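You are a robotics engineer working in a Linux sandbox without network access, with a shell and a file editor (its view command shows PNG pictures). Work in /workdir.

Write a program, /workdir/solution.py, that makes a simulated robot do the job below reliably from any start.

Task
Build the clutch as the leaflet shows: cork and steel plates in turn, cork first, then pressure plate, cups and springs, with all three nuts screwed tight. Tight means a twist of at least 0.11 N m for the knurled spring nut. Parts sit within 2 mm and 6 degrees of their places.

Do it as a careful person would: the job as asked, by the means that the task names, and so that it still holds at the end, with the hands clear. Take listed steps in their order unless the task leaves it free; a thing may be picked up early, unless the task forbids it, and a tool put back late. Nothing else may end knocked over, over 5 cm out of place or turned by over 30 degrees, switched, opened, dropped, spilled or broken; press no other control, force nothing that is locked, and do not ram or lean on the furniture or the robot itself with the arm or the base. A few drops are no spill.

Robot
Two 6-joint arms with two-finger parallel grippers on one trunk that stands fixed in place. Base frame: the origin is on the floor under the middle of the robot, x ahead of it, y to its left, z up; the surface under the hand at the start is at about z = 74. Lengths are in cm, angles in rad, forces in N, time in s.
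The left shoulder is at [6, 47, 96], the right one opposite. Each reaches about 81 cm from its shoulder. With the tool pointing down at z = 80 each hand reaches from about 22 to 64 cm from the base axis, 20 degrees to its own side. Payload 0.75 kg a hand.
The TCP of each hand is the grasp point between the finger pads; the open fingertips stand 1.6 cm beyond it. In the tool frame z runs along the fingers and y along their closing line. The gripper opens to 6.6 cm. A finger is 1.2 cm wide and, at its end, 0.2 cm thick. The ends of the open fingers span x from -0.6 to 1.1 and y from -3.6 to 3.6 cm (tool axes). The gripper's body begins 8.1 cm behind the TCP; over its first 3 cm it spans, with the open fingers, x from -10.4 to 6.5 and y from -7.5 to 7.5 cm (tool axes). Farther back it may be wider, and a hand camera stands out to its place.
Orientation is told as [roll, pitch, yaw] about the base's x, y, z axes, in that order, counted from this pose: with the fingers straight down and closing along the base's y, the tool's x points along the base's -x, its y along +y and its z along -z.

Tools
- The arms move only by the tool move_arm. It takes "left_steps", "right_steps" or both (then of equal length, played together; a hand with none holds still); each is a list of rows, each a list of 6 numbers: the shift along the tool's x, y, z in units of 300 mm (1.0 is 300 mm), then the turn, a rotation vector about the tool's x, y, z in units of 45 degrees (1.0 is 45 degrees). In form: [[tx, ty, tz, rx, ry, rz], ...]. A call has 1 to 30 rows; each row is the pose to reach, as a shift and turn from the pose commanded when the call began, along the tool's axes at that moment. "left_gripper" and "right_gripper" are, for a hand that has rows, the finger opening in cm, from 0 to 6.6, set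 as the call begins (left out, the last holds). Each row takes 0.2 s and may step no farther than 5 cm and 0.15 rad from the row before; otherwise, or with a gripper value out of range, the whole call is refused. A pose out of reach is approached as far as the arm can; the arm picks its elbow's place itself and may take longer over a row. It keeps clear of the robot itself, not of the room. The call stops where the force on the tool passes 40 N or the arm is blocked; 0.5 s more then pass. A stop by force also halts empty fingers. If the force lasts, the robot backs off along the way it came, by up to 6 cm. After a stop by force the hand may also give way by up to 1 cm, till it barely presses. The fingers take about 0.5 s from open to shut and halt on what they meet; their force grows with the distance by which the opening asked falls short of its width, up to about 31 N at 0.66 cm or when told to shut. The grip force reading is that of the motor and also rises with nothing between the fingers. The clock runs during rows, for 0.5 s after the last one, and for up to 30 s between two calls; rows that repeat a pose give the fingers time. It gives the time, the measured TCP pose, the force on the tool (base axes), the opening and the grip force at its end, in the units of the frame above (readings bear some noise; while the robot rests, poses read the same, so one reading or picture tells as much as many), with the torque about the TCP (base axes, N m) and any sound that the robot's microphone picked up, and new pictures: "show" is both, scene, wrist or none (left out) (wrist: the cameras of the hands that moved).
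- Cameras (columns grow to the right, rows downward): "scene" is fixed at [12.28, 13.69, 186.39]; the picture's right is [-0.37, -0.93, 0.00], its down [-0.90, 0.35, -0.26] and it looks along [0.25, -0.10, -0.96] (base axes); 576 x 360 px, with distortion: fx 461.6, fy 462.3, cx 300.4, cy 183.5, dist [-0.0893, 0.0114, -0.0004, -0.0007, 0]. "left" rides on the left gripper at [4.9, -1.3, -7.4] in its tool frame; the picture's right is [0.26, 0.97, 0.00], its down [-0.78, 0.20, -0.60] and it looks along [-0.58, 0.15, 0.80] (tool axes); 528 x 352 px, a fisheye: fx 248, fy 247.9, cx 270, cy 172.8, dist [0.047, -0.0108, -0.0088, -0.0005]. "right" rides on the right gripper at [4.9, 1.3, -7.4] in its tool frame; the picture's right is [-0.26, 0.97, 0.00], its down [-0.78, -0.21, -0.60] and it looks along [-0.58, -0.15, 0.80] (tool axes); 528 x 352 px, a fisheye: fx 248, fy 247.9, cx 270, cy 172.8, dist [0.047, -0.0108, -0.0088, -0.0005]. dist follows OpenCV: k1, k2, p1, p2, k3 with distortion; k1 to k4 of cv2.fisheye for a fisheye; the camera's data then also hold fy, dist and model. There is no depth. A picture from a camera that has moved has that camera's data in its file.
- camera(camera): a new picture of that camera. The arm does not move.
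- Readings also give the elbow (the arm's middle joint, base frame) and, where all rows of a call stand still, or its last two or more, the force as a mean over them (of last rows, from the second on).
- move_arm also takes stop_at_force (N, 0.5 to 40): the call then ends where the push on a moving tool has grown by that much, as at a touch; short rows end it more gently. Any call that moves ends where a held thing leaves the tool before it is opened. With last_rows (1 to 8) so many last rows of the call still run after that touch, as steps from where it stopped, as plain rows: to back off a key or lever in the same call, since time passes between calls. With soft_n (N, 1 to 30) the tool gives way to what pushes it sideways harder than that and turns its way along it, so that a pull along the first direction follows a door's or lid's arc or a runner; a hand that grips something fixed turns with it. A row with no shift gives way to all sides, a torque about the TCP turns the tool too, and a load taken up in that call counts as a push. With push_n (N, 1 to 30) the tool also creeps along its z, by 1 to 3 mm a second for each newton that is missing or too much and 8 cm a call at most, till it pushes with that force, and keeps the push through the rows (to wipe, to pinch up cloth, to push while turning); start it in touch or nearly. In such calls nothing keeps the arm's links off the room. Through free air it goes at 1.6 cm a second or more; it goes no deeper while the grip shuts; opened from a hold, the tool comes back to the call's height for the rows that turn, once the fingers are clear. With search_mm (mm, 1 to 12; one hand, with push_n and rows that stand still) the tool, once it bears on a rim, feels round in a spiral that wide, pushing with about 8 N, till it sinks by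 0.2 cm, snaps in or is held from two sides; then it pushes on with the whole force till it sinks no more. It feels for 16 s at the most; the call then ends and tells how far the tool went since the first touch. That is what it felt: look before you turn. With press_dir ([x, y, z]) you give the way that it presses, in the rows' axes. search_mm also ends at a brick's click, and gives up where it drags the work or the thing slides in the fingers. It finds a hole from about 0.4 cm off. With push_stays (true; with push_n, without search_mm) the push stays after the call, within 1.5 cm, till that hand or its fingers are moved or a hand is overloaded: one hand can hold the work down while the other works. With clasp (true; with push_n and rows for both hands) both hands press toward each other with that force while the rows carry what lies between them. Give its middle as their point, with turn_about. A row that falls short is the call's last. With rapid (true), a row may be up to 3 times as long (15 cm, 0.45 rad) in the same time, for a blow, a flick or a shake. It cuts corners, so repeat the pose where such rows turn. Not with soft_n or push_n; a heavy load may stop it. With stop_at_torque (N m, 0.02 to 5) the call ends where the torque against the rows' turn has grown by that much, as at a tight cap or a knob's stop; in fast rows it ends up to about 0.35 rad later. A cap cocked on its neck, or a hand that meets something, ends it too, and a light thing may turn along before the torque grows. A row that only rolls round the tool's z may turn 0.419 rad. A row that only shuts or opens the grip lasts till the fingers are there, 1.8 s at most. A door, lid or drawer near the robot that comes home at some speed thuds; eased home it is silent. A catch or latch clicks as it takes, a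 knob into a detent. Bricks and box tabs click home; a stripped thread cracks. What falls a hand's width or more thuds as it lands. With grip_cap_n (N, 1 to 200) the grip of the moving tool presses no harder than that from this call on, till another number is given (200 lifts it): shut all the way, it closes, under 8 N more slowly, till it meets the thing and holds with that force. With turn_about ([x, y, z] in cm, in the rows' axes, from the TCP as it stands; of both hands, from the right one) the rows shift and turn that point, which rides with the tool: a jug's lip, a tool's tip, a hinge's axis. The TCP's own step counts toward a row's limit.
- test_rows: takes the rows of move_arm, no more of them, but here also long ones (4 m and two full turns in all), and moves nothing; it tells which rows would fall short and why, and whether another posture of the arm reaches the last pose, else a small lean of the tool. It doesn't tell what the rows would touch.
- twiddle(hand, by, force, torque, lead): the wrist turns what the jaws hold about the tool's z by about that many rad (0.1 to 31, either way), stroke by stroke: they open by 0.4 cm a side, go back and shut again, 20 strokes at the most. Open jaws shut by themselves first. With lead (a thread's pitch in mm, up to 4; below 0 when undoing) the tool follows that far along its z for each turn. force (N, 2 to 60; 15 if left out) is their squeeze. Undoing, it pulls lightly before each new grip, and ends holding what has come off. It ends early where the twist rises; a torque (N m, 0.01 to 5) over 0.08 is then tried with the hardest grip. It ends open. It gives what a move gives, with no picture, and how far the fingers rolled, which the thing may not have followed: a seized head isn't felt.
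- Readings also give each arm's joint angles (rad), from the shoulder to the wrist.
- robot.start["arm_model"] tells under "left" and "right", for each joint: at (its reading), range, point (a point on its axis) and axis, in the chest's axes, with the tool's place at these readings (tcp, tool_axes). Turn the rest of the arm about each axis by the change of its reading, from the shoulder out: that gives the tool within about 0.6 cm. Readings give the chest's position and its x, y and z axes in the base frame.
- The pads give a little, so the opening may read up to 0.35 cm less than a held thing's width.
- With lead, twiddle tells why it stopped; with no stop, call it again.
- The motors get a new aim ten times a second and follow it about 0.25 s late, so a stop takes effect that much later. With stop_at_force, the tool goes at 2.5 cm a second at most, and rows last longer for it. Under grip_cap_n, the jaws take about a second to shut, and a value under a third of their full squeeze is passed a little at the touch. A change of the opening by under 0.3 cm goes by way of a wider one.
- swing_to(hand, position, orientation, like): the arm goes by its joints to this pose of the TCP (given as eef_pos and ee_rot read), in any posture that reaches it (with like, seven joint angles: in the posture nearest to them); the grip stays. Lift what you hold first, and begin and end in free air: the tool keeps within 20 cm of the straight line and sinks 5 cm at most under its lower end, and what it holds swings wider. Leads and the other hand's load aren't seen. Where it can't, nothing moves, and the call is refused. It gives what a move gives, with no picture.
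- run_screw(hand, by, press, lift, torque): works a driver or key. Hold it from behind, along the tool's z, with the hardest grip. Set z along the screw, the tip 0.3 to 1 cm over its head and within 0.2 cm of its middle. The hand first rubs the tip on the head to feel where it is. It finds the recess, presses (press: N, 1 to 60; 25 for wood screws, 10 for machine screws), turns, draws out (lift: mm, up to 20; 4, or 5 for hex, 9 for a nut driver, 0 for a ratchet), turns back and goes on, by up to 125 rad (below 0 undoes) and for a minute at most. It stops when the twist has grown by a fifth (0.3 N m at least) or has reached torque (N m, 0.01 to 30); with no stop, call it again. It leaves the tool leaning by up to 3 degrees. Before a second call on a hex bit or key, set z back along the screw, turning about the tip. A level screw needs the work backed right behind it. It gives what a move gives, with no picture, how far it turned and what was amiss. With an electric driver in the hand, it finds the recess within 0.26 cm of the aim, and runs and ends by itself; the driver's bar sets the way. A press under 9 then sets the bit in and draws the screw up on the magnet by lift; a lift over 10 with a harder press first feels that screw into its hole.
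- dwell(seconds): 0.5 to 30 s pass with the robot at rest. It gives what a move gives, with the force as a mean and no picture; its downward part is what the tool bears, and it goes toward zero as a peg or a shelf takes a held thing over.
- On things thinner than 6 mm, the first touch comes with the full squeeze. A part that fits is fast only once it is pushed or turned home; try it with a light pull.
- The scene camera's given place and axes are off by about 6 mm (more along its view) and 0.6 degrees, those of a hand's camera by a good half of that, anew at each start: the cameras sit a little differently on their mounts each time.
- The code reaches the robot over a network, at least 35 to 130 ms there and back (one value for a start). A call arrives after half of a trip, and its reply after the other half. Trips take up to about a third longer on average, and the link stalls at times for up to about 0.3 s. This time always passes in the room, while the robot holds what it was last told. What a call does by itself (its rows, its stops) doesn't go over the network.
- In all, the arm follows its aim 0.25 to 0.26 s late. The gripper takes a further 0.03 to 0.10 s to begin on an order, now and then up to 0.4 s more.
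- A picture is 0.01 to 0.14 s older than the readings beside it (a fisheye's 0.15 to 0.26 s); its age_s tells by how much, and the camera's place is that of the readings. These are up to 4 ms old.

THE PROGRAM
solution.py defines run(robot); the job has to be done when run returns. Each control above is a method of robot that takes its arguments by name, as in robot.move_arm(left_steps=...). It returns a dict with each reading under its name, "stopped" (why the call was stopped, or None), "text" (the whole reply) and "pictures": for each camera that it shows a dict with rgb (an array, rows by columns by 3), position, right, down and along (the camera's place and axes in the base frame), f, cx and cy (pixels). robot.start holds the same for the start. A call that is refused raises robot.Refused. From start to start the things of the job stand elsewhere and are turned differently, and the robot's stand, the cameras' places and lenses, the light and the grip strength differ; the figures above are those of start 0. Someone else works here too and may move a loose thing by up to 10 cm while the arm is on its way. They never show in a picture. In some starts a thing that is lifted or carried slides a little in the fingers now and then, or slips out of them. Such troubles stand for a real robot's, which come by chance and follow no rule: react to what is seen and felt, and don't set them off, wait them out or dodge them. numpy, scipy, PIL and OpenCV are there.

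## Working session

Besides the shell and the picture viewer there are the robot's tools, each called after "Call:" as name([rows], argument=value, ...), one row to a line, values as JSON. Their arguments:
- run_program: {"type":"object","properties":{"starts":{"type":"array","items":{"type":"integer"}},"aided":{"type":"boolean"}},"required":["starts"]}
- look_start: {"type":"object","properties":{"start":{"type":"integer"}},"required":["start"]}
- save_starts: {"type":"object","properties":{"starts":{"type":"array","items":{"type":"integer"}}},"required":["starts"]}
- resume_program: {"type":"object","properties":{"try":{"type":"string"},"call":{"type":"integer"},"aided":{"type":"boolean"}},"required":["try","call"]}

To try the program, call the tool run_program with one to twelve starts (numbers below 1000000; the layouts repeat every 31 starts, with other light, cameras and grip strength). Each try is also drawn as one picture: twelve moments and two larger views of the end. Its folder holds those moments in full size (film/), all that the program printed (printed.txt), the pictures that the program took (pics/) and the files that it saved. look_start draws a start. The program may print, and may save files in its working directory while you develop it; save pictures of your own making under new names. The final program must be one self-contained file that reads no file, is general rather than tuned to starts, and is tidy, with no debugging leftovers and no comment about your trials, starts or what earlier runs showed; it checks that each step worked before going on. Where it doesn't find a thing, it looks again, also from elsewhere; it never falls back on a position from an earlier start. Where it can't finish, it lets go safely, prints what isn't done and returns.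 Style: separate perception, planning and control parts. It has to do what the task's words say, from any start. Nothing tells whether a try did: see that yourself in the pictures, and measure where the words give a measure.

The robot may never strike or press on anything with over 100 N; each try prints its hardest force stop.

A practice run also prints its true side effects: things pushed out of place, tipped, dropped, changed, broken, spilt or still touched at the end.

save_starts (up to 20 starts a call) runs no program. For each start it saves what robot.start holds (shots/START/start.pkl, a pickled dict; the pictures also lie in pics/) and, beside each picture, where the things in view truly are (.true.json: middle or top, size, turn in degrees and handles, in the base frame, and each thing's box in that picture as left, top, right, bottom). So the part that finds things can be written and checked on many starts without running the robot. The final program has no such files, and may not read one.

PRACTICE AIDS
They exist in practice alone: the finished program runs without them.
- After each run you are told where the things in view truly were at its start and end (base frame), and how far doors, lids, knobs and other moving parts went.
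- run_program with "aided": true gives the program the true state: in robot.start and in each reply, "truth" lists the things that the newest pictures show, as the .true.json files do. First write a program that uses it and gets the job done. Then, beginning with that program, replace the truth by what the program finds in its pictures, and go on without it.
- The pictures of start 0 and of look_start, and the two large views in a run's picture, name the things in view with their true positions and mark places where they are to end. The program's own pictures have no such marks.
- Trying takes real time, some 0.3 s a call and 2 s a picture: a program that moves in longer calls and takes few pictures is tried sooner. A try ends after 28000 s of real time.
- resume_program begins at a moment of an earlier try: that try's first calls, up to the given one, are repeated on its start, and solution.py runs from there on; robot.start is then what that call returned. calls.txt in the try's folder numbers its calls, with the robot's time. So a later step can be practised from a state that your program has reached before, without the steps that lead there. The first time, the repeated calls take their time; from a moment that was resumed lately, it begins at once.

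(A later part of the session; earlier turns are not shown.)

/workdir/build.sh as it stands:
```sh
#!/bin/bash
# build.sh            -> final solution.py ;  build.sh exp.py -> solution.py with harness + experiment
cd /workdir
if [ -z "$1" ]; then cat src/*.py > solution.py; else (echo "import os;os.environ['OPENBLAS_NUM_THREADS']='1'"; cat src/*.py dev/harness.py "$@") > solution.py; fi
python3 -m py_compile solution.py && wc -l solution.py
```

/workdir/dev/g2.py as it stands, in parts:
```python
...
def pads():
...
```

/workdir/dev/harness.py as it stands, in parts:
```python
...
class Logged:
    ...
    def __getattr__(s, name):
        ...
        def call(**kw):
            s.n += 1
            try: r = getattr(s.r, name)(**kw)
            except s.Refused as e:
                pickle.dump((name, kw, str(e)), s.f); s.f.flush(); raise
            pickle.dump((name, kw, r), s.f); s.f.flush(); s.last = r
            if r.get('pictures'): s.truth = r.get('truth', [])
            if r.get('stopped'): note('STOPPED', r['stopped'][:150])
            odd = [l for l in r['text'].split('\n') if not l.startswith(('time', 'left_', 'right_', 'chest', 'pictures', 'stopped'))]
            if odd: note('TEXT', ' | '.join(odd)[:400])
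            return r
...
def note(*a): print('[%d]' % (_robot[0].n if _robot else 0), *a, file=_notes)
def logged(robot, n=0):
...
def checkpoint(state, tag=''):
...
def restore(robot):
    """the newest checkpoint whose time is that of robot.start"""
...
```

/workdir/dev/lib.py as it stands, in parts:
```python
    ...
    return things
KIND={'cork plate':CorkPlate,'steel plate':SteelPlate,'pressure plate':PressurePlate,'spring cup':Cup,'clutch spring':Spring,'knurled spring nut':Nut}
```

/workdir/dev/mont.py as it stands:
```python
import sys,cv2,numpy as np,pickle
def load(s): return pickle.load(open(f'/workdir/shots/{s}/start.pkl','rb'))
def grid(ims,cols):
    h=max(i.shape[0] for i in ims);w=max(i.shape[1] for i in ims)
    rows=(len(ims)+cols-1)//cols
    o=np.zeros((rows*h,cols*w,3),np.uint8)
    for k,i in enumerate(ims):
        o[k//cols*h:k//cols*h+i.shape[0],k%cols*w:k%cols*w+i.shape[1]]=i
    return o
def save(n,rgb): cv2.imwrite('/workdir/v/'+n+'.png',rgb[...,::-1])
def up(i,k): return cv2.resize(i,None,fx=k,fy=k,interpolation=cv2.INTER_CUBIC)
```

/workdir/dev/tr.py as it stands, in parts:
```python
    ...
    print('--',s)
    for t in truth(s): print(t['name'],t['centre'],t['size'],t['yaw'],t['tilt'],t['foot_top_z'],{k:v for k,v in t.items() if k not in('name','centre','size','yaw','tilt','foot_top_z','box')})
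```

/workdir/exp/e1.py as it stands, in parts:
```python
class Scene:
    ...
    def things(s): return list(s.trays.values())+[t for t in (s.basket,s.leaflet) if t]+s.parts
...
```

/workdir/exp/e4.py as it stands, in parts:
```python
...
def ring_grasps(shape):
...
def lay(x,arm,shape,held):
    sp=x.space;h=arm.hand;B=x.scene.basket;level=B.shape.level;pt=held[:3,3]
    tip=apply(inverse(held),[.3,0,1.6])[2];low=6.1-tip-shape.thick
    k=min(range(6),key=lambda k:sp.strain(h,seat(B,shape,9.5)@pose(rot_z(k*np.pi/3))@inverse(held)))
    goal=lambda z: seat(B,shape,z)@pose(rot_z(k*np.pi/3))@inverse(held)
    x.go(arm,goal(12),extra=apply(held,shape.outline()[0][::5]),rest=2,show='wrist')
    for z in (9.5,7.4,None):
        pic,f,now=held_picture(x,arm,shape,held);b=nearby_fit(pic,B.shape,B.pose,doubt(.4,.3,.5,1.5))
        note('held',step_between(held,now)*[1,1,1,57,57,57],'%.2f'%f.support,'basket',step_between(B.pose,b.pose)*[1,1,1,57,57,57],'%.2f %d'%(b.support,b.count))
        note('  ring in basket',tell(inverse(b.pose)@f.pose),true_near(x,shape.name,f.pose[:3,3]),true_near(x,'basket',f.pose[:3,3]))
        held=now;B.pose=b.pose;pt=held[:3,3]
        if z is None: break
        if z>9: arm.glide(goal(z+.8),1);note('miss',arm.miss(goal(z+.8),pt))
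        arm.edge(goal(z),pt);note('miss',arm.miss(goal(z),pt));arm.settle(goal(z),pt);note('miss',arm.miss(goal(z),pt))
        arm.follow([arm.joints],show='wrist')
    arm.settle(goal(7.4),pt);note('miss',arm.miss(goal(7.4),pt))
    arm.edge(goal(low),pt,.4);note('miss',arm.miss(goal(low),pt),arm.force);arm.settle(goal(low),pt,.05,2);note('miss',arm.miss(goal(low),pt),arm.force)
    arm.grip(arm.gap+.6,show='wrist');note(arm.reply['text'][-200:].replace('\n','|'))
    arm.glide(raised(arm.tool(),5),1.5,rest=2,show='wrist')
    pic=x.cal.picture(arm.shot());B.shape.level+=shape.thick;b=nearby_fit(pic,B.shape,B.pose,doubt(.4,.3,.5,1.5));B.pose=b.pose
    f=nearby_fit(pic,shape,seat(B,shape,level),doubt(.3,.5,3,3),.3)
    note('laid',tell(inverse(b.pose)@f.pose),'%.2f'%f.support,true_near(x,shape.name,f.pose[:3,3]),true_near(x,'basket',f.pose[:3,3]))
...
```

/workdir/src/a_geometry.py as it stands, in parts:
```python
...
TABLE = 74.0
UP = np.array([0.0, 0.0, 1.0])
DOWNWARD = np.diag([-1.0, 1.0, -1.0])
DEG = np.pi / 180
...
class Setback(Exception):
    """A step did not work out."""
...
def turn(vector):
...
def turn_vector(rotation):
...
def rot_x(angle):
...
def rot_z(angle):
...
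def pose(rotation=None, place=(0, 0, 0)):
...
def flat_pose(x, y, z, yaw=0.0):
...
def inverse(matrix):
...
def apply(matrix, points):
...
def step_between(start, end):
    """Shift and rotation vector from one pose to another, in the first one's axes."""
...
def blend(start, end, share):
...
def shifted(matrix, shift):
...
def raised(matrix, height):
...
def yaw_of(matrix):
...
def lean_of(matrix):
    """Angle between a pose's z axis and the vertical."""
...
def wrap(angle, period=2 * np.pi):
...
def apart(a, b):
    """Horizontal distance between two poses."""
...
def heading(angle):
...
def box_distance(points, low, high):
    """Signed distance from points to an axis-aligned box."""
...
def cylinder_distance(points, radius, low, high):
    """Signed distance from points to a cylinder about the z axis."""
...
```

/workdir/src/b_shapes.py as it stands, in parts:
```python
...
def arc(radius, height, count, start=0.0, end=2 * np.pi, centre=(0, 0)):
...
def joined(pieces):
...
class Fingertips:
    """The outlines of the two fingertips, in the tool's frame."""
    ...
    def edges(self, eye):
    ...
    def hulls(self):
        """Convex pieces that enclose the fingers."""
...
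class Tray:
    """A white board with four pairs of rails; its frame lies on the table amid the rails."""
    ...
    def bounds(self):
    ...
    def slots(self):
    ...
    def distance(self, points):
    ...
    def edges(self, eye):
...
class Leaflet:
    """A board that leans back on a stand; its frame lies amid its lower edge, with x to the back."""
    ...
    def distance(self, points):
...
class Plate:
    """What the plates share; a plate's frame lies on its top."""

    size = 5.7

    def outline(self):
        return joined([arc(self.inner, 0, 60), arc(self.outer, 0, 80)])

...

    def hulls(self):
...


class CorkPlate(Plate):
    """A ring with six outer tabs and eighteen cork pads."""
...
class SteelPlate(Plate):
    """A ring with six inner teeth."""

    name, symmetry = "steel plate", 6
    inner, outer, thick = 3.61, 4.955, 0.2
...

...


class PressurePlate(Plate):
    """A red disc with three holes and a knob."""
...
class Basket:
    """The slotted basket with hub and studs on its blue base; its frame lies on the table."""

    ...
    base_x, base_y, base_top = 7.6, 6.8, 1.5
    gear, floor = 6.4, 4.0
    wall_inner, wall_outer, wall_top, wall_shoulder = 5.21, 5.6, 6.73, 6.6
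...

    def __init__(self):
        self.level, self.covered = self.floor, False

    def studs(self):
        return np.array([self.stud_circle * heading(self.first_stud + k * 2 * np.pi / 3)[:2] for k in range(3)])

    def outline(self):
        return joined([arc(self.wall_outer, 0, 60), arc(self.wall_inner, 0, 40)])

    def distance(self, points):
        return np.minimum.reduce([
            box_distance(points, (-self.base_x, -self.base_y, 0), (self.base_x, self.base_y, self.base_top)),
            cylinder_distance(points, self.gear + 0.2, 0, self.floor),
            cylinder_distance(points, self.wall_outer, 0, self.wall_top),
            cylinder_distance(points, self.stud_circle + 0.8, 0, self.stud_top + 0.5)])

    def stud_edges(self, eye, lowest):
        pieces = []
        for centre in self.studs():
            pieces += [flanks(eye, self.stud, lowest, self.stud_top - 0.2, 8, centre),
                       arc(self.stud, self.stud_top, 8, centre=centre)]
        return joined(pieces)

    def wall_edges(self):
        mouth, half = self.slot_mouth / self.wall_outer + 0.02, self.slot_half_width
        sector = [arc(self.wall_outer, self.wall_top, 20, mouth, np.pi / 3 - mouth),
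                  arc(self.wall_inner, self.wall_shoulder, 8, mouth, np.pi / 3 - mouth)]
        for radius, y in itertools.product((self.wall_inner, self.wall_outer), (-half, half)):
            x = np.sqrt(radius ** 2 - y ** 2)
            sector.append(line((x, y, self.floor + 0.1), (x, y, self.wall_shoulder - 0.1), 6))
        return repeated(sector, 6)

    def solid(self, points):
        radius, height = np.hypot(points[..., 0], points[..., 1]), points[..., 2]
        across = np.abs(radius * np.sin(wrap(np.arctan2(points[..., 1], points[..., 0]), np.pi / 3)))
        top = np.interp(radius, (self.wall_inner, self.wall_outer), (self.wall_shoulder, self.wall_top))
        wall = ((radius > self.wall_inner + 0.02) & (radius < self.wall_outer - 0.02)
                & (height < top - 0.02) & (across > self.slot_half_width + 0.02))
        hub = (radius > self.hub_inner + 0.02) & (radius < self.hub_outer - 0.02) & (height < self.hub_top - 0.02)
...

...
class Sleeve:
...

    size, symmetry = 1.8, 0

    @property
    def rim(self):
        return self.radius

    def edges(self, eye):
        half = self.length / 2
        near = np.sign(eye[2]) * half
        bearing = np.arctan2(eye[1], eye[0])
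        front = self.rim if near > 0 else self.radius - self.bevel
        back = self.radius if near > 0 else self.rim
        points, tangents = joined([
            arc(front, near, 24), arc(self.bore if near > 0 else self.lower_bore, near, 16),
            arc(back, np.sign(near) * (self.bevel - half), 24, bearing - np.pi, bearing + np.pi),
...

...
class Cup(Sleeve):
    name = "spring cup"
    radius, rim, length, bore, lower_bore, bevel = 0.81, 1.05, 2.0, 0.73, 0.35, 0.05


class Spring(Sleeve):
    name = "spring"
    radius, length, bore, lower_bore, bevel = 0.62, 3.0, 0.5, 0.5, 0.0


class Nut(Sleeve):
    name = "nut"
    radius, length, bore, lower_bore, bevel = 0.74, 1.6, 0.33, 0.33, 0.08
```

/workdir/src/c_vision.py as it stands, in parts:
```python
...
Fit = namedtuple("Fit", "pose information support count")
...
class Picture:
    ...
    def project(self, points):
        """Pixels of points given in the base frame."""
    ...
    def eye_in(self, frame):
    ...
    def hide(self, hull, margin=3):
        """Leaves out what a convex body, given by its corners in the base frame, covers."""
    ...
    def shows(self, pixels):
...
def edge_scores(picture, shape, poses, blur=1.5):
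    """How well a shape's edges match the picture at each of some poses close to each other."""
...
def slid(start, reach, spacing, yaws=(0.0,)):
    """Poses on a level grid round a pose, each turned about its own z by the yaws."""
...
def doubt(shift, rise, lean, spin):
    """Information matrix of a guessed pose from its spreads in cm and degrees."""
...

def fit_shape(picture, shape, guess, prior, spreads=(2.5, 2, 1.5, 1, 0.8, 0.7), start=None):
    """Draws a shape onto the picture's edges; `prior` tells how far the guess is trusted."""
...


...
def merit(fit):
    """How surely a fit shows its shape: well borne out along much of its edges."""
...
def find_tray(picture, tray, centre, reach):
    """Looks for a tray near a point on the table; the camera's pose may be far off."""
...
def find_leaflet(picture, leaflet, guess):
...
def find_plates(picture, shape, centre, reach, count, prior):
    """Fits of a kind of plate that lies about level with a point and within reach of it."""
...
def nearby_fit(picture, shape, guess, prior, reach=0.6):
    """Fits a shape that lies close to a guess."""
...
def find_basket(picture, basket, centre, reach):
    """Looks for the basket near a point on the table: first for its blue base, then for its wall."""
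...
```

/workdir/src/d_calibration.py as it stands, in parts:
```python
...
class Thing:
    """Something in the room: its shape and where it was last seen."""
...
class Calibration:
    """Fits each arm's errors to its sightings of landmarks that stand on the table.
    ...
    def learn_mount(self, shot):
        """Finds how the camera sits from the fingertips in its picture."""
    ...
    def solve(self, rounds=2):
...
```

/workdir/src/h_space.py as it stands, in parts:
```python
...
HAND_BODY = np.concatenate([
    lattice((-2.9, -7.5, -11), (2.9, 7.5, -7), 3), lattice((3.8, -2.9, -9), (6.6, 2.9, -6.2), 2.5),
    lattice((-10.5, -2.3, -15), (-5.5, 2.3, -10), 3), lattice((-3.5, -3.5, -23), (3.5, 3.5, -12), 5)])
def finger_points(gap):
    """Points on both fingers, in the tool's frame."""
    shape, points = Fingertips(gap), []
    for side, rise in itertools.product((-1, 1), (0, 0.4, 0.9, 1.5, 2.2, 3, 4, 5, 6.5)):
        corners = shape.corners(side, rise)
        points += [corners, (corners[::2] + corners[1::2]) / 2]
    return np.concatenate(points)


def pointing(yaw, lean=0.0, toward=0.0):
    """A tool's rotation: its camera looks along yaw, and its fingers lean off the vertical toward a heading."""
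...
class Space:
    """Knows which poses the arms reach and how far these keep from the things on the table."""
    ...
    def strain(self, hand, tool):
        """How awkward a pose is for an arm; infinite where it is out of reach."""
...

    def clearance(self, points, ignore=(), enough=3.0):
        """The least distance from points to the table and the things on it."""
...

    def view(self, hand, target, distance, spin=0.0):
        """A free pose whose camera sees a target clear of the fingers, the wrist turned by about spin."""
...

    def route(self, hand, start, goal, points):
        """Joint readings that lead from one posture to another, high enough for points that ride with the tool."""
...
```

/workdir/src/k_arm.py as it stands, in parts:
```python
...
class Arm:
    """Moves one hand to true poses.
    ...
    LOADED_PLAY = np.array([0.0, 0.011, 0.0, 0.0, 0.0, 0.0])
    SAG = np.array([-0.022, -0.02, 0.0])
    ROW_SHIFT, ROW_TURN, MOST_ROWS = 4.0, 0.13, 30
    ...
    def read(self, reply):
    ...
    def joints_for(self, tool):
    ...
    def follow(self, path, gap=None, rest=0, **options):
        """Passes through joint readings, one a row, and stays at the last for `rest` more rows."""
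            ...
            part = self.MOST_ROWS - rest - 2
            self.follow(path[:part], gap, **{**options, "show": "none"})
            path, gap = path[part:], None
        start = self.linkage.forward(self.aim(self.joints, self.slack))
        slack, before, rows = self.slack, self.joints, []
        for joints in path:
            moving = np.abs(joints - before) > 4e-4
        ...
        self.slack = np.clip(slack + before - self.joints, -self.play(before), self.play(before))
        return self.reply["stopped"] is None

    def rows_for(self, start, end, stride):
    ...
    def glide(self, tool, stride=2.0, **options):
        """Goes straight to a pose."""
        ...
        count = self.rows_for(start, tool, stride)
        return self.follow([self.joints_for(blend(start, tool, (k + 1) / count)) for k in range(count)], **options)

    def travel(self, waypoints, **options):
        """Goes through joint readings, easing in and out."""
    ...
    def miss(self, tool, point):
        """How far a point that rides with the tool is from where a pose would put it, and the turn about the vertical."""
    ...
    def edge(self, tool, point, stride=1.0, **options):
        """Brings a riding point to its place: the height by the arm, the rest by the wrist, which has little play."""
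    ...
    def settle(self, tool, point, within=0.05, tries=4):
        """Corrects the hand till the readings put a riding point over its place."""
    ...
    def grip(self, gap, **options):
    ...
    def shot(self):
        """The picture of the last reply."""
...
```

```bash
cd /workdir
sed -i "s/'chest', 'pictures', 'stopped'))\]/'chest', 'pictures', 'stopped', 'left joints allow', 'right joints allow'))]/" dev/harness.py
cd dev; cat >> lib.py <<'E'
class _U(pickle.Unpickler):
    def persistent_load(s,i): return None
    def find_class(s,m,n):
        if m in('solution','__main__') or 'solution' in m or 'program' in m: return globals().get(n) or type(n,(),{})
        return super().find_class(m,n)
def state(run,n): return _U(open(glob.glob('/workdir/runs/%s*/state_%d.pkl'%(run,n))[0],'rb')).load()[1]
E
python3 - <<'E'
from lib import *
x=state('011',20);sc=x.scene
for t in sc.things(): print(t.shape.name,t.pose[:3,3],yaw_of(t.pose)/DEG)
T=sc.trays['left']
print(apply(inverse(T.pose),np.array([[38.6,42,76.65],[39.2,55.8,76.65],[52.2,41.5,76.7]])))
exec(open('../exp/e4.py').read())
P=flat_pose(38.63,42,76.65,-23.2*DEG)
for G,w in ring_grasps(CorkPlate()):
    pts=apply(P@G,finger_points(w+1.2));print(x.space.strain('left',P@G),[t.shape.distance(apply(inverse(t.pose),pts)).min().round(2) for t in sc.things()])
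E
```

```text
Traceback (most recent call last):
  File "<stdin>", line 2, in <module>
  File "/workdir/dev/lib.py", line 78, in state
    def state(run,n): return _U(open(glob.glob('/workdir/runs/%s*/state_%d.pkl'%(run,n))[0],'rb')).load()[1]
                             ~~~~~~~~~~~~~~~~~~~~~~~~~~~~~~~~~~~~~~~~~~~~~~~~~~~~~~~~~~~~~~~~~~~~~~~~~~^^
  File "/workdir/dev/lib.py", line 77, in find_class
    return super().find_class(m,n)
           ~~~~~~~~~~~~~~~~~~^^^^^
ModuleNotFoundError: No module named '<run_path>'
```

```bash
cd /workdir/dev; sed -i "s/if m in('solution','__main__') or 'solution' in m or 'program' in m:/if m=='<run_path>':/" lib.py
python3 - <<'E'
from lib import *
x=state('011',20);sc=x.scene
for t in sc.things(): print(t.shape.name,t.pose[:3,3],yaw_of(t.pose)/DEG)
T=sc.trays['left']
print(apply(inverse(T.pose),np.array([[38.6,42,76.65],[39.2,55.8,76.65],[52.2,41.5,76.7]])))
exec(open('../exp/e4.py').read())
P=flat_pose(38.63,42,76.65,-23.2*DEG)
x.space=Space(sc);sc.things=lambda:list(sc.trays.values())+[sc.basket,sc.leaflet]
E
python3 - <<'E'
from lib import *
exec(open('../exp/e1.py').read())
x=state('011',20);sc=x.scene
for t in sc.things(): print(t.shape.name,t.pose[:3,3],yaw_of(t.pose)/DEG)
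T=sc.trays['left']
print(apply(inverse(T.pose),np.array([[38.6,42,76.65],[39.2,55.8,76.65],[52.2,41.5,76.7]])))
exec(open('../exp/e4.py').read())
P=flat_pose(38.63,42,76.65,-23.2*DEG)
for G,w in ring_grasps(CorkPlate()):
    pts=apply(P@G,finger_points(w+1.2));print(x.space.strain('left',P@G),[t.shape.distance(apply(inverse(t.pose),pts)).min().round(2) for t in sc.things()])
E
```

```text
Traceback (most recent call last):
  File "<stdin>", line 3, in <module>
AttributeError: 'Scene' object has no attribute 'things'
Traceback (most recent call last):
  File "<stdin>", line 4, in <module>
AttributeError: 'Scene' object has no attribute 'things'
```

```bash
cd /workdir; python3 - <<'E'
p='src/b_shapes.py';s=open(p).read()
i=s.index("    def __init__(self):\n        self.level");j=s.index("    def stud_edges(")
s=s[:i]+'''    def __init__(self):
        self.level, self.covered, self.mounted = self.floor, False, []

    def studs(self):
        return np.array([self.stud_circle * heading(self.first_stud + k * 2 * np.pi / 3)[:2] for k in range(3)])

    def outline(self):
        return joined([arc(self.wall_outer, 0, 60), arc(self.wall_inner, 0, 40)])

    def off_slot(self, points):
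        """How far points lie from the middle of the nearest slot."""
        angle = wrap(np.arctan2(points[..., 1], points[..., 0]), np.pi / 3)
        return np.abs(np.hypot(points[..., 0], points[..., 1]) * np.sin(angle))

    def distance(self, points):
        """A rough distance, for a hand that passes by."""
        return np.minimum.reduce([
            box_distance(points, (-self.base_x, -self.base_y, 0), (self.base_x, self.base_y, self.base_top)),
            cylinder_distance(points, self.gear + 0.2, 0, self.floor),
            cylinder_distance(points, self.wall_outer, 0, self.wall_top),
            cylinder_distance(points, self.stud_circle + 0.8, 0, self.stud_top + 0.5)])

    def close_distance(self, points, but=None):
        """The distance for fingers that reach in; `but` leaves out one stud with what is on it."""
        radius = np.hypot(points[:, 0], points[:, 1])
        wall = np.maximum.reduce([cylinder_distance(points, self.wall_outer, 0, self.wall_top),
                                  self.wall_inner - radius, self.slot_half_width + 0.1 - self.off_slot(points)])
        hub = np.maximum(cylinder_distance(points, self.hub_outer, 0, self.hub_top), self.hub_inner - radius)
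        others = [centre for k, centre in enumerate(self.studs()) if k != but]
        studs = [cylinder_distance(points - (*centre, 0), self.stud, 0, self.stud_top) for centre in others]
        parts = [part.shape.distance(apply(inverse(part.pose), points)) for part in self.mounted
                 if but is None or np.hypot(*(part.pose[:2, 3] - self.studs()[but])) > 1]
        return np.minimum.reduce([wall, hub, cylinder_distance(points, self.gear, 0, self.floor)] + studs + parts)

'''+s[j:]
s=s.replace("""        across = np.abs(radius * np.sin(wrap(np.arctan2(points[..., 1], points[..., 0]), np.pi / 3)))
""","")
s=s.replace("(across > self.slot_half_width + 0.02)","(self.off_slot(points) > self.slot_half_width + 0.02)")
s=s.replace("gear, floor = 6.4, 4.0","gear, floor = 6.4, 4.1")
s=s.replace('''    size = 5.7

''','''    size, top = 5.7, 0.0

    @property
    def bottom(self):
        return -self.thick

''')
s=s.replace('''    @property
    def rim(self):
        return self.radius
''','''    @property
    def rim(self):
        return self.radius

    @property
    def top(self):
        return self.length / 2

    @property
    def bottom(self):
        return -self.length / 2
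''')
open(p,'w').write(s)

p='src/c_vision.py';s=open(p).read()
s=s.replace('''def fit_shape(picture''','''def in_axes(information, rotation):
    """An information matrix for a frame whose axes are the columns of a rotation."""
    both = np.kron(np.eye(2), rotation)
    return both.T @ information @ both


def fit_shape(picture''')
open(p,'w').write(s)

p='src/k_arm.py';s=open(p).read()
s=s.replace("""        slack, before, rows = self.slack, self.joints, []
""","""        slack, before, rows = self.slack * self.LIGHT, self.joints, []
""")
s=s.replace("""    SAG = np""","""    LIGHT = np.array([0, 0, 0, 1, 1, 1])
    SAG = np""")
s=s.replace("""        return self.reply["stopped"] is None
""","""        if self.reply["stopped"] and not any(name.startswith("stop_at") for name in options):
            raise Setback(self.reply["stopped"])
""")
s=s.replace("return self.follow(","self.follow(")
open(p,'w').write(s)
E
cat > src/e_scene.py <<'E'
# --------------------------------------------------------------------------
# Perception: what is where
# --------------------------------------------------------------------------

def standing(place):
    return flat_pose(place[0, 3], place[1, 3], TABLE, yaw_of(place))


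class Scene:
    """The things on the table as they were last seen."""

    def __init__(self, start):
        self.calibration = Calibration(start)
        self.trays, self.basket, self.leaflet, self.parts = {}, None, None, []

    def things(self):
        return [*self.trays.values(), *filter(None, (self.basket, self.leaflet)), *self.parts]

    def support(self, point):
        """The height of the table or the tray under a point."""
        for tray in self.trays.values():
            if box_distance(apply(inverse(tray.pose), point)[:2], *tray.shape.bounds()) < 0:
                return TABLE + Tray.top
        return TABLE

    def refit(self, picture, part, reach):
        """Fits a loose part anew within reach of its last place."""
        shape, last = part.shape, part.pose
        if isinstance(shape, Plate):
            fits = find_plates(picture, shape, last[:3, 3], reach, 2, doubt(0.5, 0.2, 1, 4))
            fit = max(fits, key=merit, default=Fit(last, None, 0.0, 0))
            turned = fit.pose @ pose(rot_z(-np.round(yaw_of(inverse(last) @ fit.pose) * shape.symmetry / (2 * np.pi))
                                           * 2 * np.pi / shape.symmetry))
            return fit._replace(pose=turned)
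        poses = slid(last, reach, 0.1)
        start = poses[np.argmax(edge_scores(picture, shape, poses, 1.2))]
        lying = abs(last[2, 2]) < 0.7
        prior = in_axes(doubt(0.4, 0.1, 0.5, 6 if lying else 0.5), last[:3, :3])
        return fit_shape(picture, shape, start, prior, (1.5, 1, 0.8, 0.7))

    def refit_held(self, picture, tool, shape, held):
        """Fits a part in the fingers anew; it can only have slid between the pads."""
        spreads = np.array([0.25, 0.06, 0.2, 1.5 * DEG, 3 * DEG, 1.5 * DEG])
        prior = in_axes(np.diag(spreads ** -2), held[:3, :3])
        steps = np.arange(-0.4, 0.41, 0.1)
        poses = np.array([tool @ pose(None, (x, 0, z)) @ held for x in steps for z in steps[::2]])
        start = poses[np.argmax(edge_scores(picture, shape, poses, 1.5))]
        return fit_shape(picture, shape, tool @ held, prior, (2, 1.5, 1, 0.8, 0.7), start)

    def refit_basket(self, picture):
        basket = self.basket
        fit = nearby_fit(picture, basket.shape, basket.pose, doubt(0.4, 0.3, 0.5, 1.5))
        if merit(fit) > 0.35:
            basket.pose = fit.pose
        return fit


E
python3 - <<'E'
p='/workdir/src/h_space.py';s=open(p).read()
s=s.replace('''    for side, rise in itertools.product((-1, 1), (0, 0.4, 0.9, 1.5, 2.2, 3, 4, 5, 6.5)):
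        corners = shape.corners(side, rise)
        points += [corners, (corners[::2] + corners[1::2]) / 2]
    return np.concatenate(points)''','''    for side, rise in itertools.product((-1, 1), (0, 0.3, 0.7, 1.1, 1.5, 2, 2.6, 3.3, 4, 5, 6.5)):
        corners = shape.corners(side, rise)
        points += list(np.linspace(corners[::2], corners[1::2], 5))
    return np.concatenate(points)''')
i=s.index("    def clearance(");j=s.index("    def view(")
s=s[:i]+'''    def gaps(self, points, ignore=(), enough=3.0):
        """The distance from each point to the table and the things on it, as far as it matters."""
        gaps = np.minimum(points[:, 2] - TABLE, enough)
        for thing in self.scene.things():
            if thing not in ignore:
                near = np.linalg.norm(points - thing.pose[:3, 3], axis=1) < thing.shape.size + enough
                if near.any():
                    gaps[near] = np.minimum(gaps[near], thing.shape.distance(apply(inverse(thing.pose), points[near])))
        return gaps

    def clearance(self, points, ignore=()):
        return self.gaps(points, ignore).min()

'''+s[j:]
s=s.replace("def route(self, hand, start, goal, points):","def route(self, hand, start, goal, points):")
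open(p,'w').write(s)
E
cat > src/i_plan.py <<'E'
# --------------------------------------------------------------------------
# Planning: which hand takes a part, how, and where to
# --------------------------------------------------------------------------

Hold = namedtuple("Hold", "tool width lean")
Seat = namedtuple("Seat", "shape pose stud")
Move = namedtuple("Move", "cost hand hold grasp place")
PINCH = np.array([0.3, 0.0, 1.3])
ROOM = 0.7


def hold_at(point, yaw, lean, depth, width):
    """A hold with a point of the part between the pads, so deep in from the fingertips."""
    rotation = pointing(yaw, lean, yaw)
    return Hold(pose(rotation, point - rotation @ (PINCH[0], 0, Fingertips.end - depth)), width, lean)


def holds(shape):
    """The ways to hold a part, apart from those that its symmetry adds."""
    if isinstance(shape, PressurePlate):
        return [hold_at(0.95 * UP, yaw, lean, 0.45, 2 * shape.knob)
                for yaw in np.arange(0, 120, 15) * DEG for lean in np.array([0, 15, 30]) * DEG]
    if isinstance(shape, Plate):
        angle, outer = (0, shape.tab_end) if isinstance(shape, CorkPlate) else (np.pi / 6, shape.outer)
        point = (outer + shape.inner) / 2 * heading(angle) - shape.thick / 2 * UP
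        return [hold_at(point, angle + side * np.pi / 2, lean, shape.thick / 2 + 0.2, outer - shape.inner)
                for side in (-1, 1) for lean in np.array([0, 15, 30, -15]) * DEG]
    return [hold_at((shape.top - shape.grip) * UP, 0, lean * DEG, 0.3 + 0.1 * (lean == 0), 2 * shape.rim)
            for lean in (0, 15, 30, 40, 48, 60, 75, 90, -15, -30, -40, -48, -60, -75, -90)]


def turns(shape):
    """The turns that leave a part as it is."""
    count = shape.symmetry or 24
    spins = [pose(rot_z(2 * np.pi * k / count)) for k in range(count)]
    flipped = [pose(rot_x(np.pi)) @ spin for spin in spins]
    return spins + flipped if shape.reversible else spins


def seats(basket):
    """Where the parts belong in the basket's frame, in the order of the leaflet."""
    places, level = [], basket.floor
    for shape in [CorkPlate(), SteelPlate()] * 3 + [CorkPlate(), PressurePlate()]:
        level += shape.thick
        yaw = {CorkPlate: 0, SteelPlate: np.pi / 6, PressurePlate: basket.first_stud}[type(shape)]
        places.append(Seat(shape, flat_pose(0, 0, level, yaw), None))
    cup_bottom = level + Cup.flange - Cup.length
    for shape, bottom in ((Cup(), cup_bottom), (Spring(), cup_bottom + Cup.floor), (Nut(), basket.stud_top)):
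        places += [Seat(shape, flat_pose(*stud, bottom - shape.bottom), k) for k, stud in enumerate(basket.studs())]
    return places


def crowding(gaps, wanted):
    """The cost of fingers that come nearer to things than wanted."""
    if gaps.min() < -0.35:
        return np.inf
    return 3 * max(wanted - gaps.min(), 0) + 6 * max(-gaps.min(), 0) + np.maximum(wanted - gaps, 0).sum() / 10


class Planner:
    """Chooses hands, holds and resting places."""

    HOVER = 4.5

    def __init__(self, scene, space):
        self.scene, self.space = scene, space

    def reach_cost(self, hand, tool):
        if tool[2, 2] > -0.45:
            return np.inf
        return max(self.space.strain(hand, tool), self.space.strain(hand, raised(tool, self.HOVER)))

    def cheapest(self, hand, tools, room_cost):
        """The best of some tool poses: first by reach, then by the room for the hand."""
        best = (np.inf, None)
        for cost, k in sorted((self.reach_cost(hand, tool), k) for k, tool in enumerate(tools)):
            if cost >= best[0]:
                break
            best = min(best, (cost + room_cost(tools[k]), k), key=lambda option: option[0])
        return best

    def on_table(self, hand, hold, part, place):
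        """The cost of holding a part at a place on the table, and the part's best turn there."""
        fingers = finger_points(hold.width + ROOM)

        def room_cost(tool):
            if self.space.clearance(apply(tool, HAND_BODY), [part]) < 0.7:
                return np.inf
            return crowding(self.space.gaps(apply(tool, fingers), [part], 1.0), 0.4) + 8 * tool[2, 1] ** 2

        places = [place @ turn for turn in turns(part.shape)]
        cost, k = self.cheapest(hand, [turned @ hold.tool for turned in places], room_cost)
        return cost, None if k is None else places[k]

    def release_height(self, seat, held):
        """How far over its seat a part has to be let go, for the fingertips to stay clear."""
        basket, tips = self.scene.basket.shape, Fingertips(1.0).corners(1, 0)
        lowest = apply(seat.pose @ inverse(held), tips)[:, 2].min()
        return max(max(basket.hub_top, basket.level) + 0.2 - lowest, 0.1)

    def in_basket(self, hand, hold, seat):
        """The cost of bringing a part to its seat, and the part's best turn there."""
        basket, fingers = self.scene.basket, finger_points(hold.width + 0.5)
        if isinstance(seat.shape, Nut):
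            if hold.lean:
                return np.inf, None

        def room_cost(tool):
            if self.space.clearance(apply(tool, HAND_BODY)) < 0.7:
                return np.inf
            return crowding(basket.shape.close_distance(apply(inverse(basket.pose) @ tool, fingers), seat.stud), 0.25)

        height = self.release_height(seat, inverse(hold.tool))
        places = [seat.pose @ turn for turn in turns(seat.shape) if turn[2, 2] > 0]
        cost, k = self.cheapest(hand, [raised(basket.pose @ place, height) @ hold.tool for place in places], room_cost)
        return cost + abs(hold.lean) * (3 if isinstance(seat.shape, Plate) else 1), None if k is None else places[k]

    def hold_cost(self, hand, hold):
        """Rings are best seen on the side away from the camera; a level hand is the most exact."""
        return 0.3 * (inverse(hold.tool)[1, 3] * SIDES[hand] < -1) + 0.3 * abs(hold.lean)

    def grasps(self, part, place):
        """For each hand and hold, the cheapest way to hold a part that lies at a place."""
        options = {}
        for hand, (k, hold) in itertools.product(SIDES, enumerate(holds(part.shape))):
            cost, turned = self.on_table(hand, hold, part, place)
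            if np.isfinite(cost):
                options[hand, k] = Move(cost + self.hold_cost(hand, hold), hand, hold, turned, None)
        return options

    def direct(self, grasps, seat_costs):
        return min((move._replace(cost=move.cost + seat_costs[key][0], place=seat_costs[key][1])
                    for key, move in grasps.items()), key=lambda move: move.cost, default=NO_MOVE)

    def seat_costs(self, seat):
        return {(hand, k): self.in_basket(hand, hold, seat)
                for hand in SIDES for k, hold in enumerate(holds(seat.shape))}

    def carry(self, grasps, part, place):
        """The cheapest way to set a part down at a place."""
        best = NO_MOVE
        for move in sorted(grasps.values(), key=lambda move: move.cost):
            if move.cost < best.cost:
                cost, turned = self.on_table(move.hand, move.hold, part, place)
                best = min(best, move._replace(cost=move.cost + cost, place=turned), key=lambda move: move.cost)
        return best

    def stations(self, part):
        """Free places at which a part can rest upright."""
        shape, others = part.shape, [thing for thing in self.scene.parts if thing is not part]
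        if isinstance(shape, Plate):
            places = [raised(tray.pose @ flat_pose(*slot, Tray.rail_top, yaw), shape.thick)
                      for tray in self.scene.trays.values() for slot in tray.shape.slots()
                      for yaw in [np.pi / 2 if isinstance(shape, CorkPlate) else 0]]
            return [place for place in places if all(
                apart(place, other.pose) > 5.6 + min(other.shape.size, 5.6) for other in others)]
        middle = blend(*(tray.pose for tray in self.scene.trays.values()), 0.5)
        points = apply(middle, [(x, y, 0) for x in np.arange(-12, 12.1, 3) for y in np.arange(-42, 42.1, 3)])
        ring = np.concatenate([arc(radius, 0.3, 12)[0] for radius in (0.6, 1.5, 2.4)])
        places = []
        for point in points:
            foot = np.array([*point[:2], self.scene.support(point)])
            level = all(self.scene.support(foot + 1.5 * heading(a)) == foot[2] for a in np.arange(4) * np.pi / 2)
            if level and self.space.clearance(foot + ring, [part]) > 0.25:
                places.append(flat_pose(*foot - shape.bottom * UP))
        return places

    def to_seat(self, part, seat):
        """The next move of a part on its way to its seat; its place is in the basket's frame if it gets there."""
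        grasps, seat_costs = self.grasps(part, part.pose), self.seat_costs(seat)
        best, last = self.direct(grasps, seat_costs), True
        if best.cost < 3:
            return best, last
        hands = {hand for (hand, _), (cost, _) in seat_costs.items() if np.isfinite(cost)}
        shoulders = [self.space.calibration.linkage[hand].shoulder for hand in hands | {hand for hand, _ in grasps}]
        total = best.cost
        for place in sorted(self.stations(part), key=lambda place: max(
                np.linalg.norm(place[:3, 3] - shoulder) for shoulder in shoulders))[:6]:
            first = self.carry(grasps, part, place)
            if first.cost + 2 < total:
                cost = first.cost + 2 + self.direct(self.grasps(part, place), seat_costs).cost
                if cost < total:
                    total, best, last = cost, first, False
        return best, last

    def aside(self, part):
        """The cheapest move of a part to a free place."""
        grasps = self.grasps(part, part.pose)
        return min((self.carry(grasps, part, place) for place in self.stations(part) if apart(place, part.pose) > 8),
                   key=lambda move: move.cost, default=NO_MOVE)


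NO_MOVE = Move(np.inf, None, None, None, None)


E
python3 - <<'E'
p='/workdir/src/b_shapes.py';s=open(p).read()
s=s.replace("    size, top = 5.7, 0.0\n","    size, top, reversible = 5.7, 0.0, False\n")
s=s.replace("0.81, 1.05, 2.0, 0.73, 0.35, 0.05\n","0.81, 1.05, 2.0, 0.73, 0.35, 0.05\n    flange, floor, grip, reversible = 0.12, 0.12, 0.06, False\n")
s=s.replace("0.62, 3.0, 0.5, 0.5, 0.0\n","0.62, 3.0, 0.5, 0.5, 0.0\n    grip, reversible = 0.45, True\n")
s=s.replace("0.74, 1.6, 0.33, 0.33, 0.08\n","0.74, 1.6, 0.33, 0.33, 0.08\n    grip, reversible = 0.4, True\n")
open(p,'w').write(s)
E
cat > src/l_work.py <<'E'
# --------------------------------------------------------------------------
# Control: looking, picking up and putting down
# --------------------------------------------------------------------------

class Load:
    """A part in a hand, and its pose in the tool's frame."""

    def __init__(self, part, hold, held):
        self.part, self.hold, self.held = part, hold, held
        self.shape = part.shape

    def points(self):
        return apply(self.held, np.concatenate(list(self.shape.hulls()))[::3])

    def foot(self):
        """The middle of the part's underside, in the tool's frame."""
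        return apply(self.held, self.shape.bottom * UP)


class Worker:
    """Does the single steps of the job, with one arm at a time."""

    def __init__(self, robot):
        self.robot = robot
        self.scene = Scene(robot.start)
        self.space = Space(self.scene)
        self.planner = Planner(self.scene, self.space)
        self.arms = {hand: Arm(robot, hand, self.scene.calibration) for hand in SIDES}
        self.arm, self.load = None, None
        self.parked = set()

    def use(self, hand):
        """Makes a hand the working one, with the other out of its way."""
        for other in set(SIDES) - {hand} - self.parked:
            self.arm = self.arms[other]
            self.go(pose(DOWNWARD, (32, 50 * SIDES[other], 100)))
        self.arm, self.parked = self.arms[hand], set(SIDES) - {hand}

    def go(self, tool, **options):
        arm = self.arm
        points = [HAND_BODY, finger_points(max(arm.gap, options.get("gap") or 0))[::3]]
        points += [self.load.points()] if self.load else []
        arm.travel(self.space.route(arm.hand, arm.joints, arm.joints_for(tool), np.concatenate(points)), **options)

    def picture(self):
        return self.scene.calibration.picture(self.arm.shot())

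    def look(self, target, distance, spin=0.0):
        """Takes a picture of a point, if the working hand can."""
        tool = self.space.view(self.arm.hand, np.asarray(target, float), distance, spin)
        if tool is None:
            return None
        self.go(tool, gap=6.6, **SEE)
        return self.picture()

    def sight(self, part, reach):
        """Finds a loose part anew in the newest picture."""
        fit = self.scene.refit(self.picture(), part, reach)
        note('sight', part.shape.name, tell(fit.pose), '%.2f %d' % (fit.support, fit.count), step_between(part.pose, fit.pose)[:3], true_near(self, part.shape, fit.pose))
        if fit.support < part.shape.least_support:
            raise Setback("the %s is not where it was" % part.shape.name)
        change = fit.pose @ inverse(part.pose)
        part.pose = fit.pose
        return change

    def pick(self, part, move):
        arm, hold = self.arm, move.hold
        tool = move.grasp @ hold.tool
        self.go(raised(tool, Planner.HOVER), gap=max(hold.width + ROOM, 4.0), **SEE)
        tool = self.sight(part, 1.2) @ tool
        arm.glide(raised(tool, 2.0), 1.0, **SEE)
        tool = self.sight(part, 0.4) @ tool
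        arm.edge(raised(tool, 1.0), PINCH, gap=hold.width + ROOM + 0.3)
        arm.settle(tool, PINCH, 0.12)
        arm.edge(tool, PINCH)
        note('pick miss', arm.miss(tool, PINCH))
        arm.settle(tool, PINCH, 0.1, 2)
        arm.grip(0)
        note('gap', arm.gap, 'of', hold.width, arm.miss(tool, PINCH))
        if abs(arm.gap - hold.width + 0.12) > 0.35:
            raise Setback("the fingers missed the %s" % part.shape.name)
        gripped = shifted(move.grasp, 0)
        gripped = tool @ inverse(hold.tool)
        held = inverse(arm.tool()) @ gripped
        held[1, 3] -= apply(held, apply(hold.tool, PINCH))[1]
        self.load = Load(part, hold, held)
        self.scene.parts.remove(part)
        arm.glide(raised(arm.tool(), Planner.HOVER), 1.5, **SEE)
        self.check_load()

    def check_load(self):
        """Finds how the part lies in the fingers now, and gives the picture without it."""
        load, tool, picture = self.load, self.arm.tool(), self.picture()
        if self.arm.gap < load.hold.width - 0.6:
            raise Setback("the %s slipped out" % load.shape.name)
        fit = self.scene.refit_held(picture, tool, load.shape, load.held)
        note('held', in_tool(load.held, inverse(tool) @ fit.pose), '%.2f %d' % (fit.support, fit.count), tell(fit.pose), true_near(self, load.shape, fit.pose))
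        load.held = inverse(tool) @ fit.pose
        for hull in load.shape.hulls():
            picture.hide(apply(fit.pose, hull))
        return picture

    def let_go(self, height=Planner.HOVER):
        arm = self.arm
        arm.grip(self.load.hold.width + 0.5)
        self.load = None
        arm.glide(raised(arm.tool(), height), 1.5, **SEE)

    def put_down(self, place):
        arm, load = self.arm, self.load
        self.go(raised(place, Planner.HOVER) @ inverse(load.held), **SEE)
        self.check_load()
        arm.glide(raised(place, 1.2) @ inverse(load.held), 1.2)
        arm.edge(raised(place, 0.05) @ inverse(load.held), load.foot(), 0.5)
        note('put miss', arm.miss(place @ inverse(load.held), load.foot()))
        load.part.pose = shifted(place, np.r_[apply(arm.tool(), load.foot())[:2] - place[:2, 3], 0])
        self.scene.parts.append(load.part)
        self.let_go()
        self.sight(load.part, 0.8)

    def over_seat(self, place, bottom):
        """The tool's pose with the held part's underside at this height over its place in the basket."""
        lifted = raised(place, bottom - place[2, 3] - self.load.shape.bottom)
        return self.scene.basket.pose @ lifted @ inverse(self.load.held)

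    def check_aim(self):
        fit = self.scene.refit_basket(self.check_load())
        note('  in basket', tell(inverse(fit.pose) @ self.arm.tool() @ self.load.held), '%.2f %d' % (fit.support, fit.count), tell(fit.pose), true_near(self, Basket, fit.pose))
        if merit(fit) < 0.3:
            raise Setback("the basket is not where it was")

    def line_up(self, place, bottom):
        """Lowers the held part to a height, and centres it there by what the camera sees."""
        arm = self.arm
        arm.edge(self.over_seat(place, bottom), self.load.foot())
        arm.settle(self.over_seat(place, bottom), self.load.foot(), 0.1)
        arm.follow([arm.joints], show="wrist")
        self.check_aim()
        arm.settle(self.over_seat(place, bottom), self.load.foot())
        note('lined', arm.miss(self.over_seat(place, bottom), self.load.foot()))

    def bring(self, place):
        """Brings the held part to just over the studs, right above its place."""
        self.go(self.over_seat(place, 12.0), **SEE)
        self.check_aim()
        self.arm.glide(self.over_seat(place, 10.2), 1.0)
        self.line_up(place, Basket.stud_top + 0.6)

    def insert(self, seat, place):
        arm = self.arm
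        self.bring(place)
        self.line_up(place, Basket.wall_top + 0.45)
        height = self.planner.release_height(seat._replace(pose=place), self.load.held)
        tool = self.over_seat(place, place[2, 3] + seat.shape.bottom + height)
        arm.edge(tool, self.load.foot(), 0.5)
        note('insert miss', arm.miss(tool, self.load.foot()), arm.force, 'drop', height)
        if isinstance(seat.shape, Plate):
            arm.settle(tool, self.load.foot(), 0.07, 2)
        self.let_go()


SEE = {"rest": 2, "show": "wrist"}


E
python3 - <<'E'
p='/workdir/src/b_shapes.py';s=open(p).read()
s=s.replace("    size, top, reversible = 5.7, 0.0, False\n","    size, top, reversible, least_support = 5.7, 0.0, False, 0.3\n")
s=s.replace("    size, symmetry = 1.8, 0\n","    size, symmetry, least_support = 1.8, 0, 0.2\n")
open(p,'w').write(s)
E
cat >> dev/harness.py <<'E'
def tell(T): return '%s yaw %.1f lean %.1f' % (T[:3, 3].round(2), yaw_of(T) / DEG, lean_of(T) / DEG)
def in_tool(a, b): return np.r_[b[:3, 3] - a[:3, 3], turn_vector(b[:3, :3] @ a[:3, :3].T) / DEG]
def true_near(w, shape, T):
    c = [t for t in w.robot.truth if t['name'].endswith(shape.name)]
    if not c: return ''
    t = min(c, key=lambda t: np.linalg.norm(t['centre'] - T[:3, 3])); return 'TRUE', t['centre'], t['yaw'], t['tilt']
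E
cat > exp/e5.py <<'E'
KIND={'cork plate':CorkPlate,'steel plate':SteelPlate,'pressure plate':PressurePlate,'spring cup':Cup,'clutch spring':Spring,'knurled spring nut':Nut}
def marks(w,shot,wide=False):
    cal=w.scene.calibration;pic=cal.picture(shot)
    for t in list(w.scene.trays.values())+([w.scene.basket] if w.scene.basket else []):
        P=t.shape.edges(pic.eye_in(t.pose))[0]
        if pic.shows(pic.project(apply(t.pose,P))).mean()<.35: continue
        f=nearby_fit(pic,t.shape,t.pose,doubt(1,1,2,2))
        if wide and t is not w.scene.basket: f=max(f,find_tray(pic,t.shape,t.pose[:3,3],5),key=merit)
        if merit(f)>(.4 if t is w.scene.basket else .55): cal.note(shot,pic,t,f)
    cal.solve(3 if wide else 1)
def survey(w):
    sc=w.scene;cal=sc.calibration;things=[]
    def gather():
        for t in w.robot.truth:
            things[:]=[o for o in things if np.linalg.norm(np.array(o['centre'])-t['centre'])>.6 or o['name']!=t['name']]+[t]
    for h,side in SIDES.items():
        sh=w.arms[h].shot();cal.learn_mount(sh);pic=cal.picture(sh)
        f=find_tray(pic,Tray(side),np.array([48,10+32*side,TABLE]),22)
        sc.trays[h]=Thing(Tray(side),standing(f.pose));cal.note(sh,pic,sc.trays[h],f)
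    cal.solve(4);gather()
    mid=(sc.trays['left'].pose[:3,3]+sc.trays['right'].pose[:3,3])/2
    sc.leaflet=Thing(Leaflet(),flat_pose(mid[0]+15,mid[1],TABLE))
    for h,side in SIDES.items():
        w.use(h);arm=w.arm;T=sc.trays[h].pose
        for k,(x,y,d,spin) in enumerate([(0,-3,36,0),(-10,4,30,-.7),(7,4,30,.7),(0,-31,34,0),(-14,-24,30,.5),(10,-24,30,-.5),(0,-3,28,1.6),(0,-3,28,-1.6)]):
            if w.look(apply(T,(x,y*side,1)),d,spin*side) is None: continue
            marks(w,arm.shot(),k<2);gather()
            if k==3 and h=='left':
                f=find_basket(w.picture(),Basket(),mid,16);assert merit(f)>.38
                sc.basket=Thing(Basket(),standing(f.pose));V=pose(pointing(0,15*DEG),(mid[0]-10,mid[1]+8,102))
                arm.glide(V if w.space.strain(h,V)<9 else arm.tool(),**SEE)
                f=find_leaflet(w.picture(),Leaflet(),flat_pose(mid[0]+18,mid[1],TABLE));sc.leaflet.pose=standing(f.pose)
    cal.solve(3);return things
def inventory(w,things):
    b=[t for t in things if 'basket' in t['name']][0];G=w.scene.basket.pose@inverse(flat_pose(*b['centre'][:2],TABLE,b['yaw']*DEG))
    for t in things:
        if t['name'] not in KIND: continue
        s=KIND[t['name']]();z=t['foot_top_z']
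        if isinstance(s,Plate): P=flat_pose(*t['centre'][:2],z[0]+s.thick,(t['yaw']+{CorkPlate:0,SteelPlate:30,PressurePlate:-30}[type(s)])*DEG)
        else: P=flat_pose(*t['centre'])
        w.scene.parts.append(Thing(s,G@P))
    note(len(w.scene.parts),'parts')
def close_look(w,part):
    for h in sorted(SIDES,key=lambda h:np.linalg.norm(part.pose[:3,3]-w.scene.calibration.linkage[h].shoulder)):
        w.use(h)
        if w.look(part.pose[:3,3],20 if isinstance(part.shape,Plate) else 14) is not None: w.sight(part,1.5);return
def fetch(w,seat):
    sc=w.scene;free=lambda p:not any(o.pose[2,3]>p.pose[2,3]+.1 and apart(o.pose,p.pose)<9 and isinstance(o.shape,PressurePlate) and isinstance(p.shape,Plate) for o in sc.parts)
    for p in sc.parts:
        if isinstance(seat.shape,SteelPlate) and isinstance(p.shape,PressurePlate) and not all(map(free,sc.parts)):
            close_look(w,p);m=w.planner.aside(p);note('ASIDE',m.cost,m.hand,m.hold.lean/DEG,tell(m.place));w.use(m.hand);w.pick(p,m);w.put_down(m.place);break
    part=min((p for p in sc.parts if type(p.shape) is type(seat.shape)),key=lambda p:apart(p.pose,sc.basket.pose))
    close_look(w,part)
    while True:
        t=time.process_time();m,last=w.planner.to_seat(part,seat);note('MOVE',part.shape.name,'%.2f'%m.cost,m.hand,m.hold.lean/DEG,last,tell(m.place),'cpu %.1f'%(time.process_time()-t))
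        w.use(m.hand);w.pick(part,m)
        if last: return part,m
        w.put_down(m.place)
def mount(w,seat):
    part,m=fetch(w,seat);B=w.scene.basket;w.insert(seat,m.place);pic=w.picture()
    if isinstance(seat.shape,Plate): B.shape.level=seat.pose[2,3];B.shape.covered=isinstance(seat.shape,PressurePlate)
    w.scene.refit_basket(pic);f=nearby_fit(pic,seat.shape,B.pose@seat.pose,doubt(.3,.5,3,3),.3)
    note('LAID',tell(inverse(B.pose)@f.pose),'want',tell(seat.pose),'%.2f'%f.support,true_near(w,seat.shape,f.pose),true_near(w,Basket,f.pose))
    B.shape.mounted.append(Thing(seat.shape,seat.pose))
def run(robot):
    if robot.start['time']>1: w=restore(robot)
    else: w=Worker(logged(robot));inventory(w,survey(w));checkpoint(w,'survey')
    for seat in seats(Basket())[len(w.scene.basket.shape.mounted):14]:
        mount(w,seat);checkpoint(w,seat.shape.name)
E
./build.sh exp/e5.py
```

```text
1761 solution.py
```

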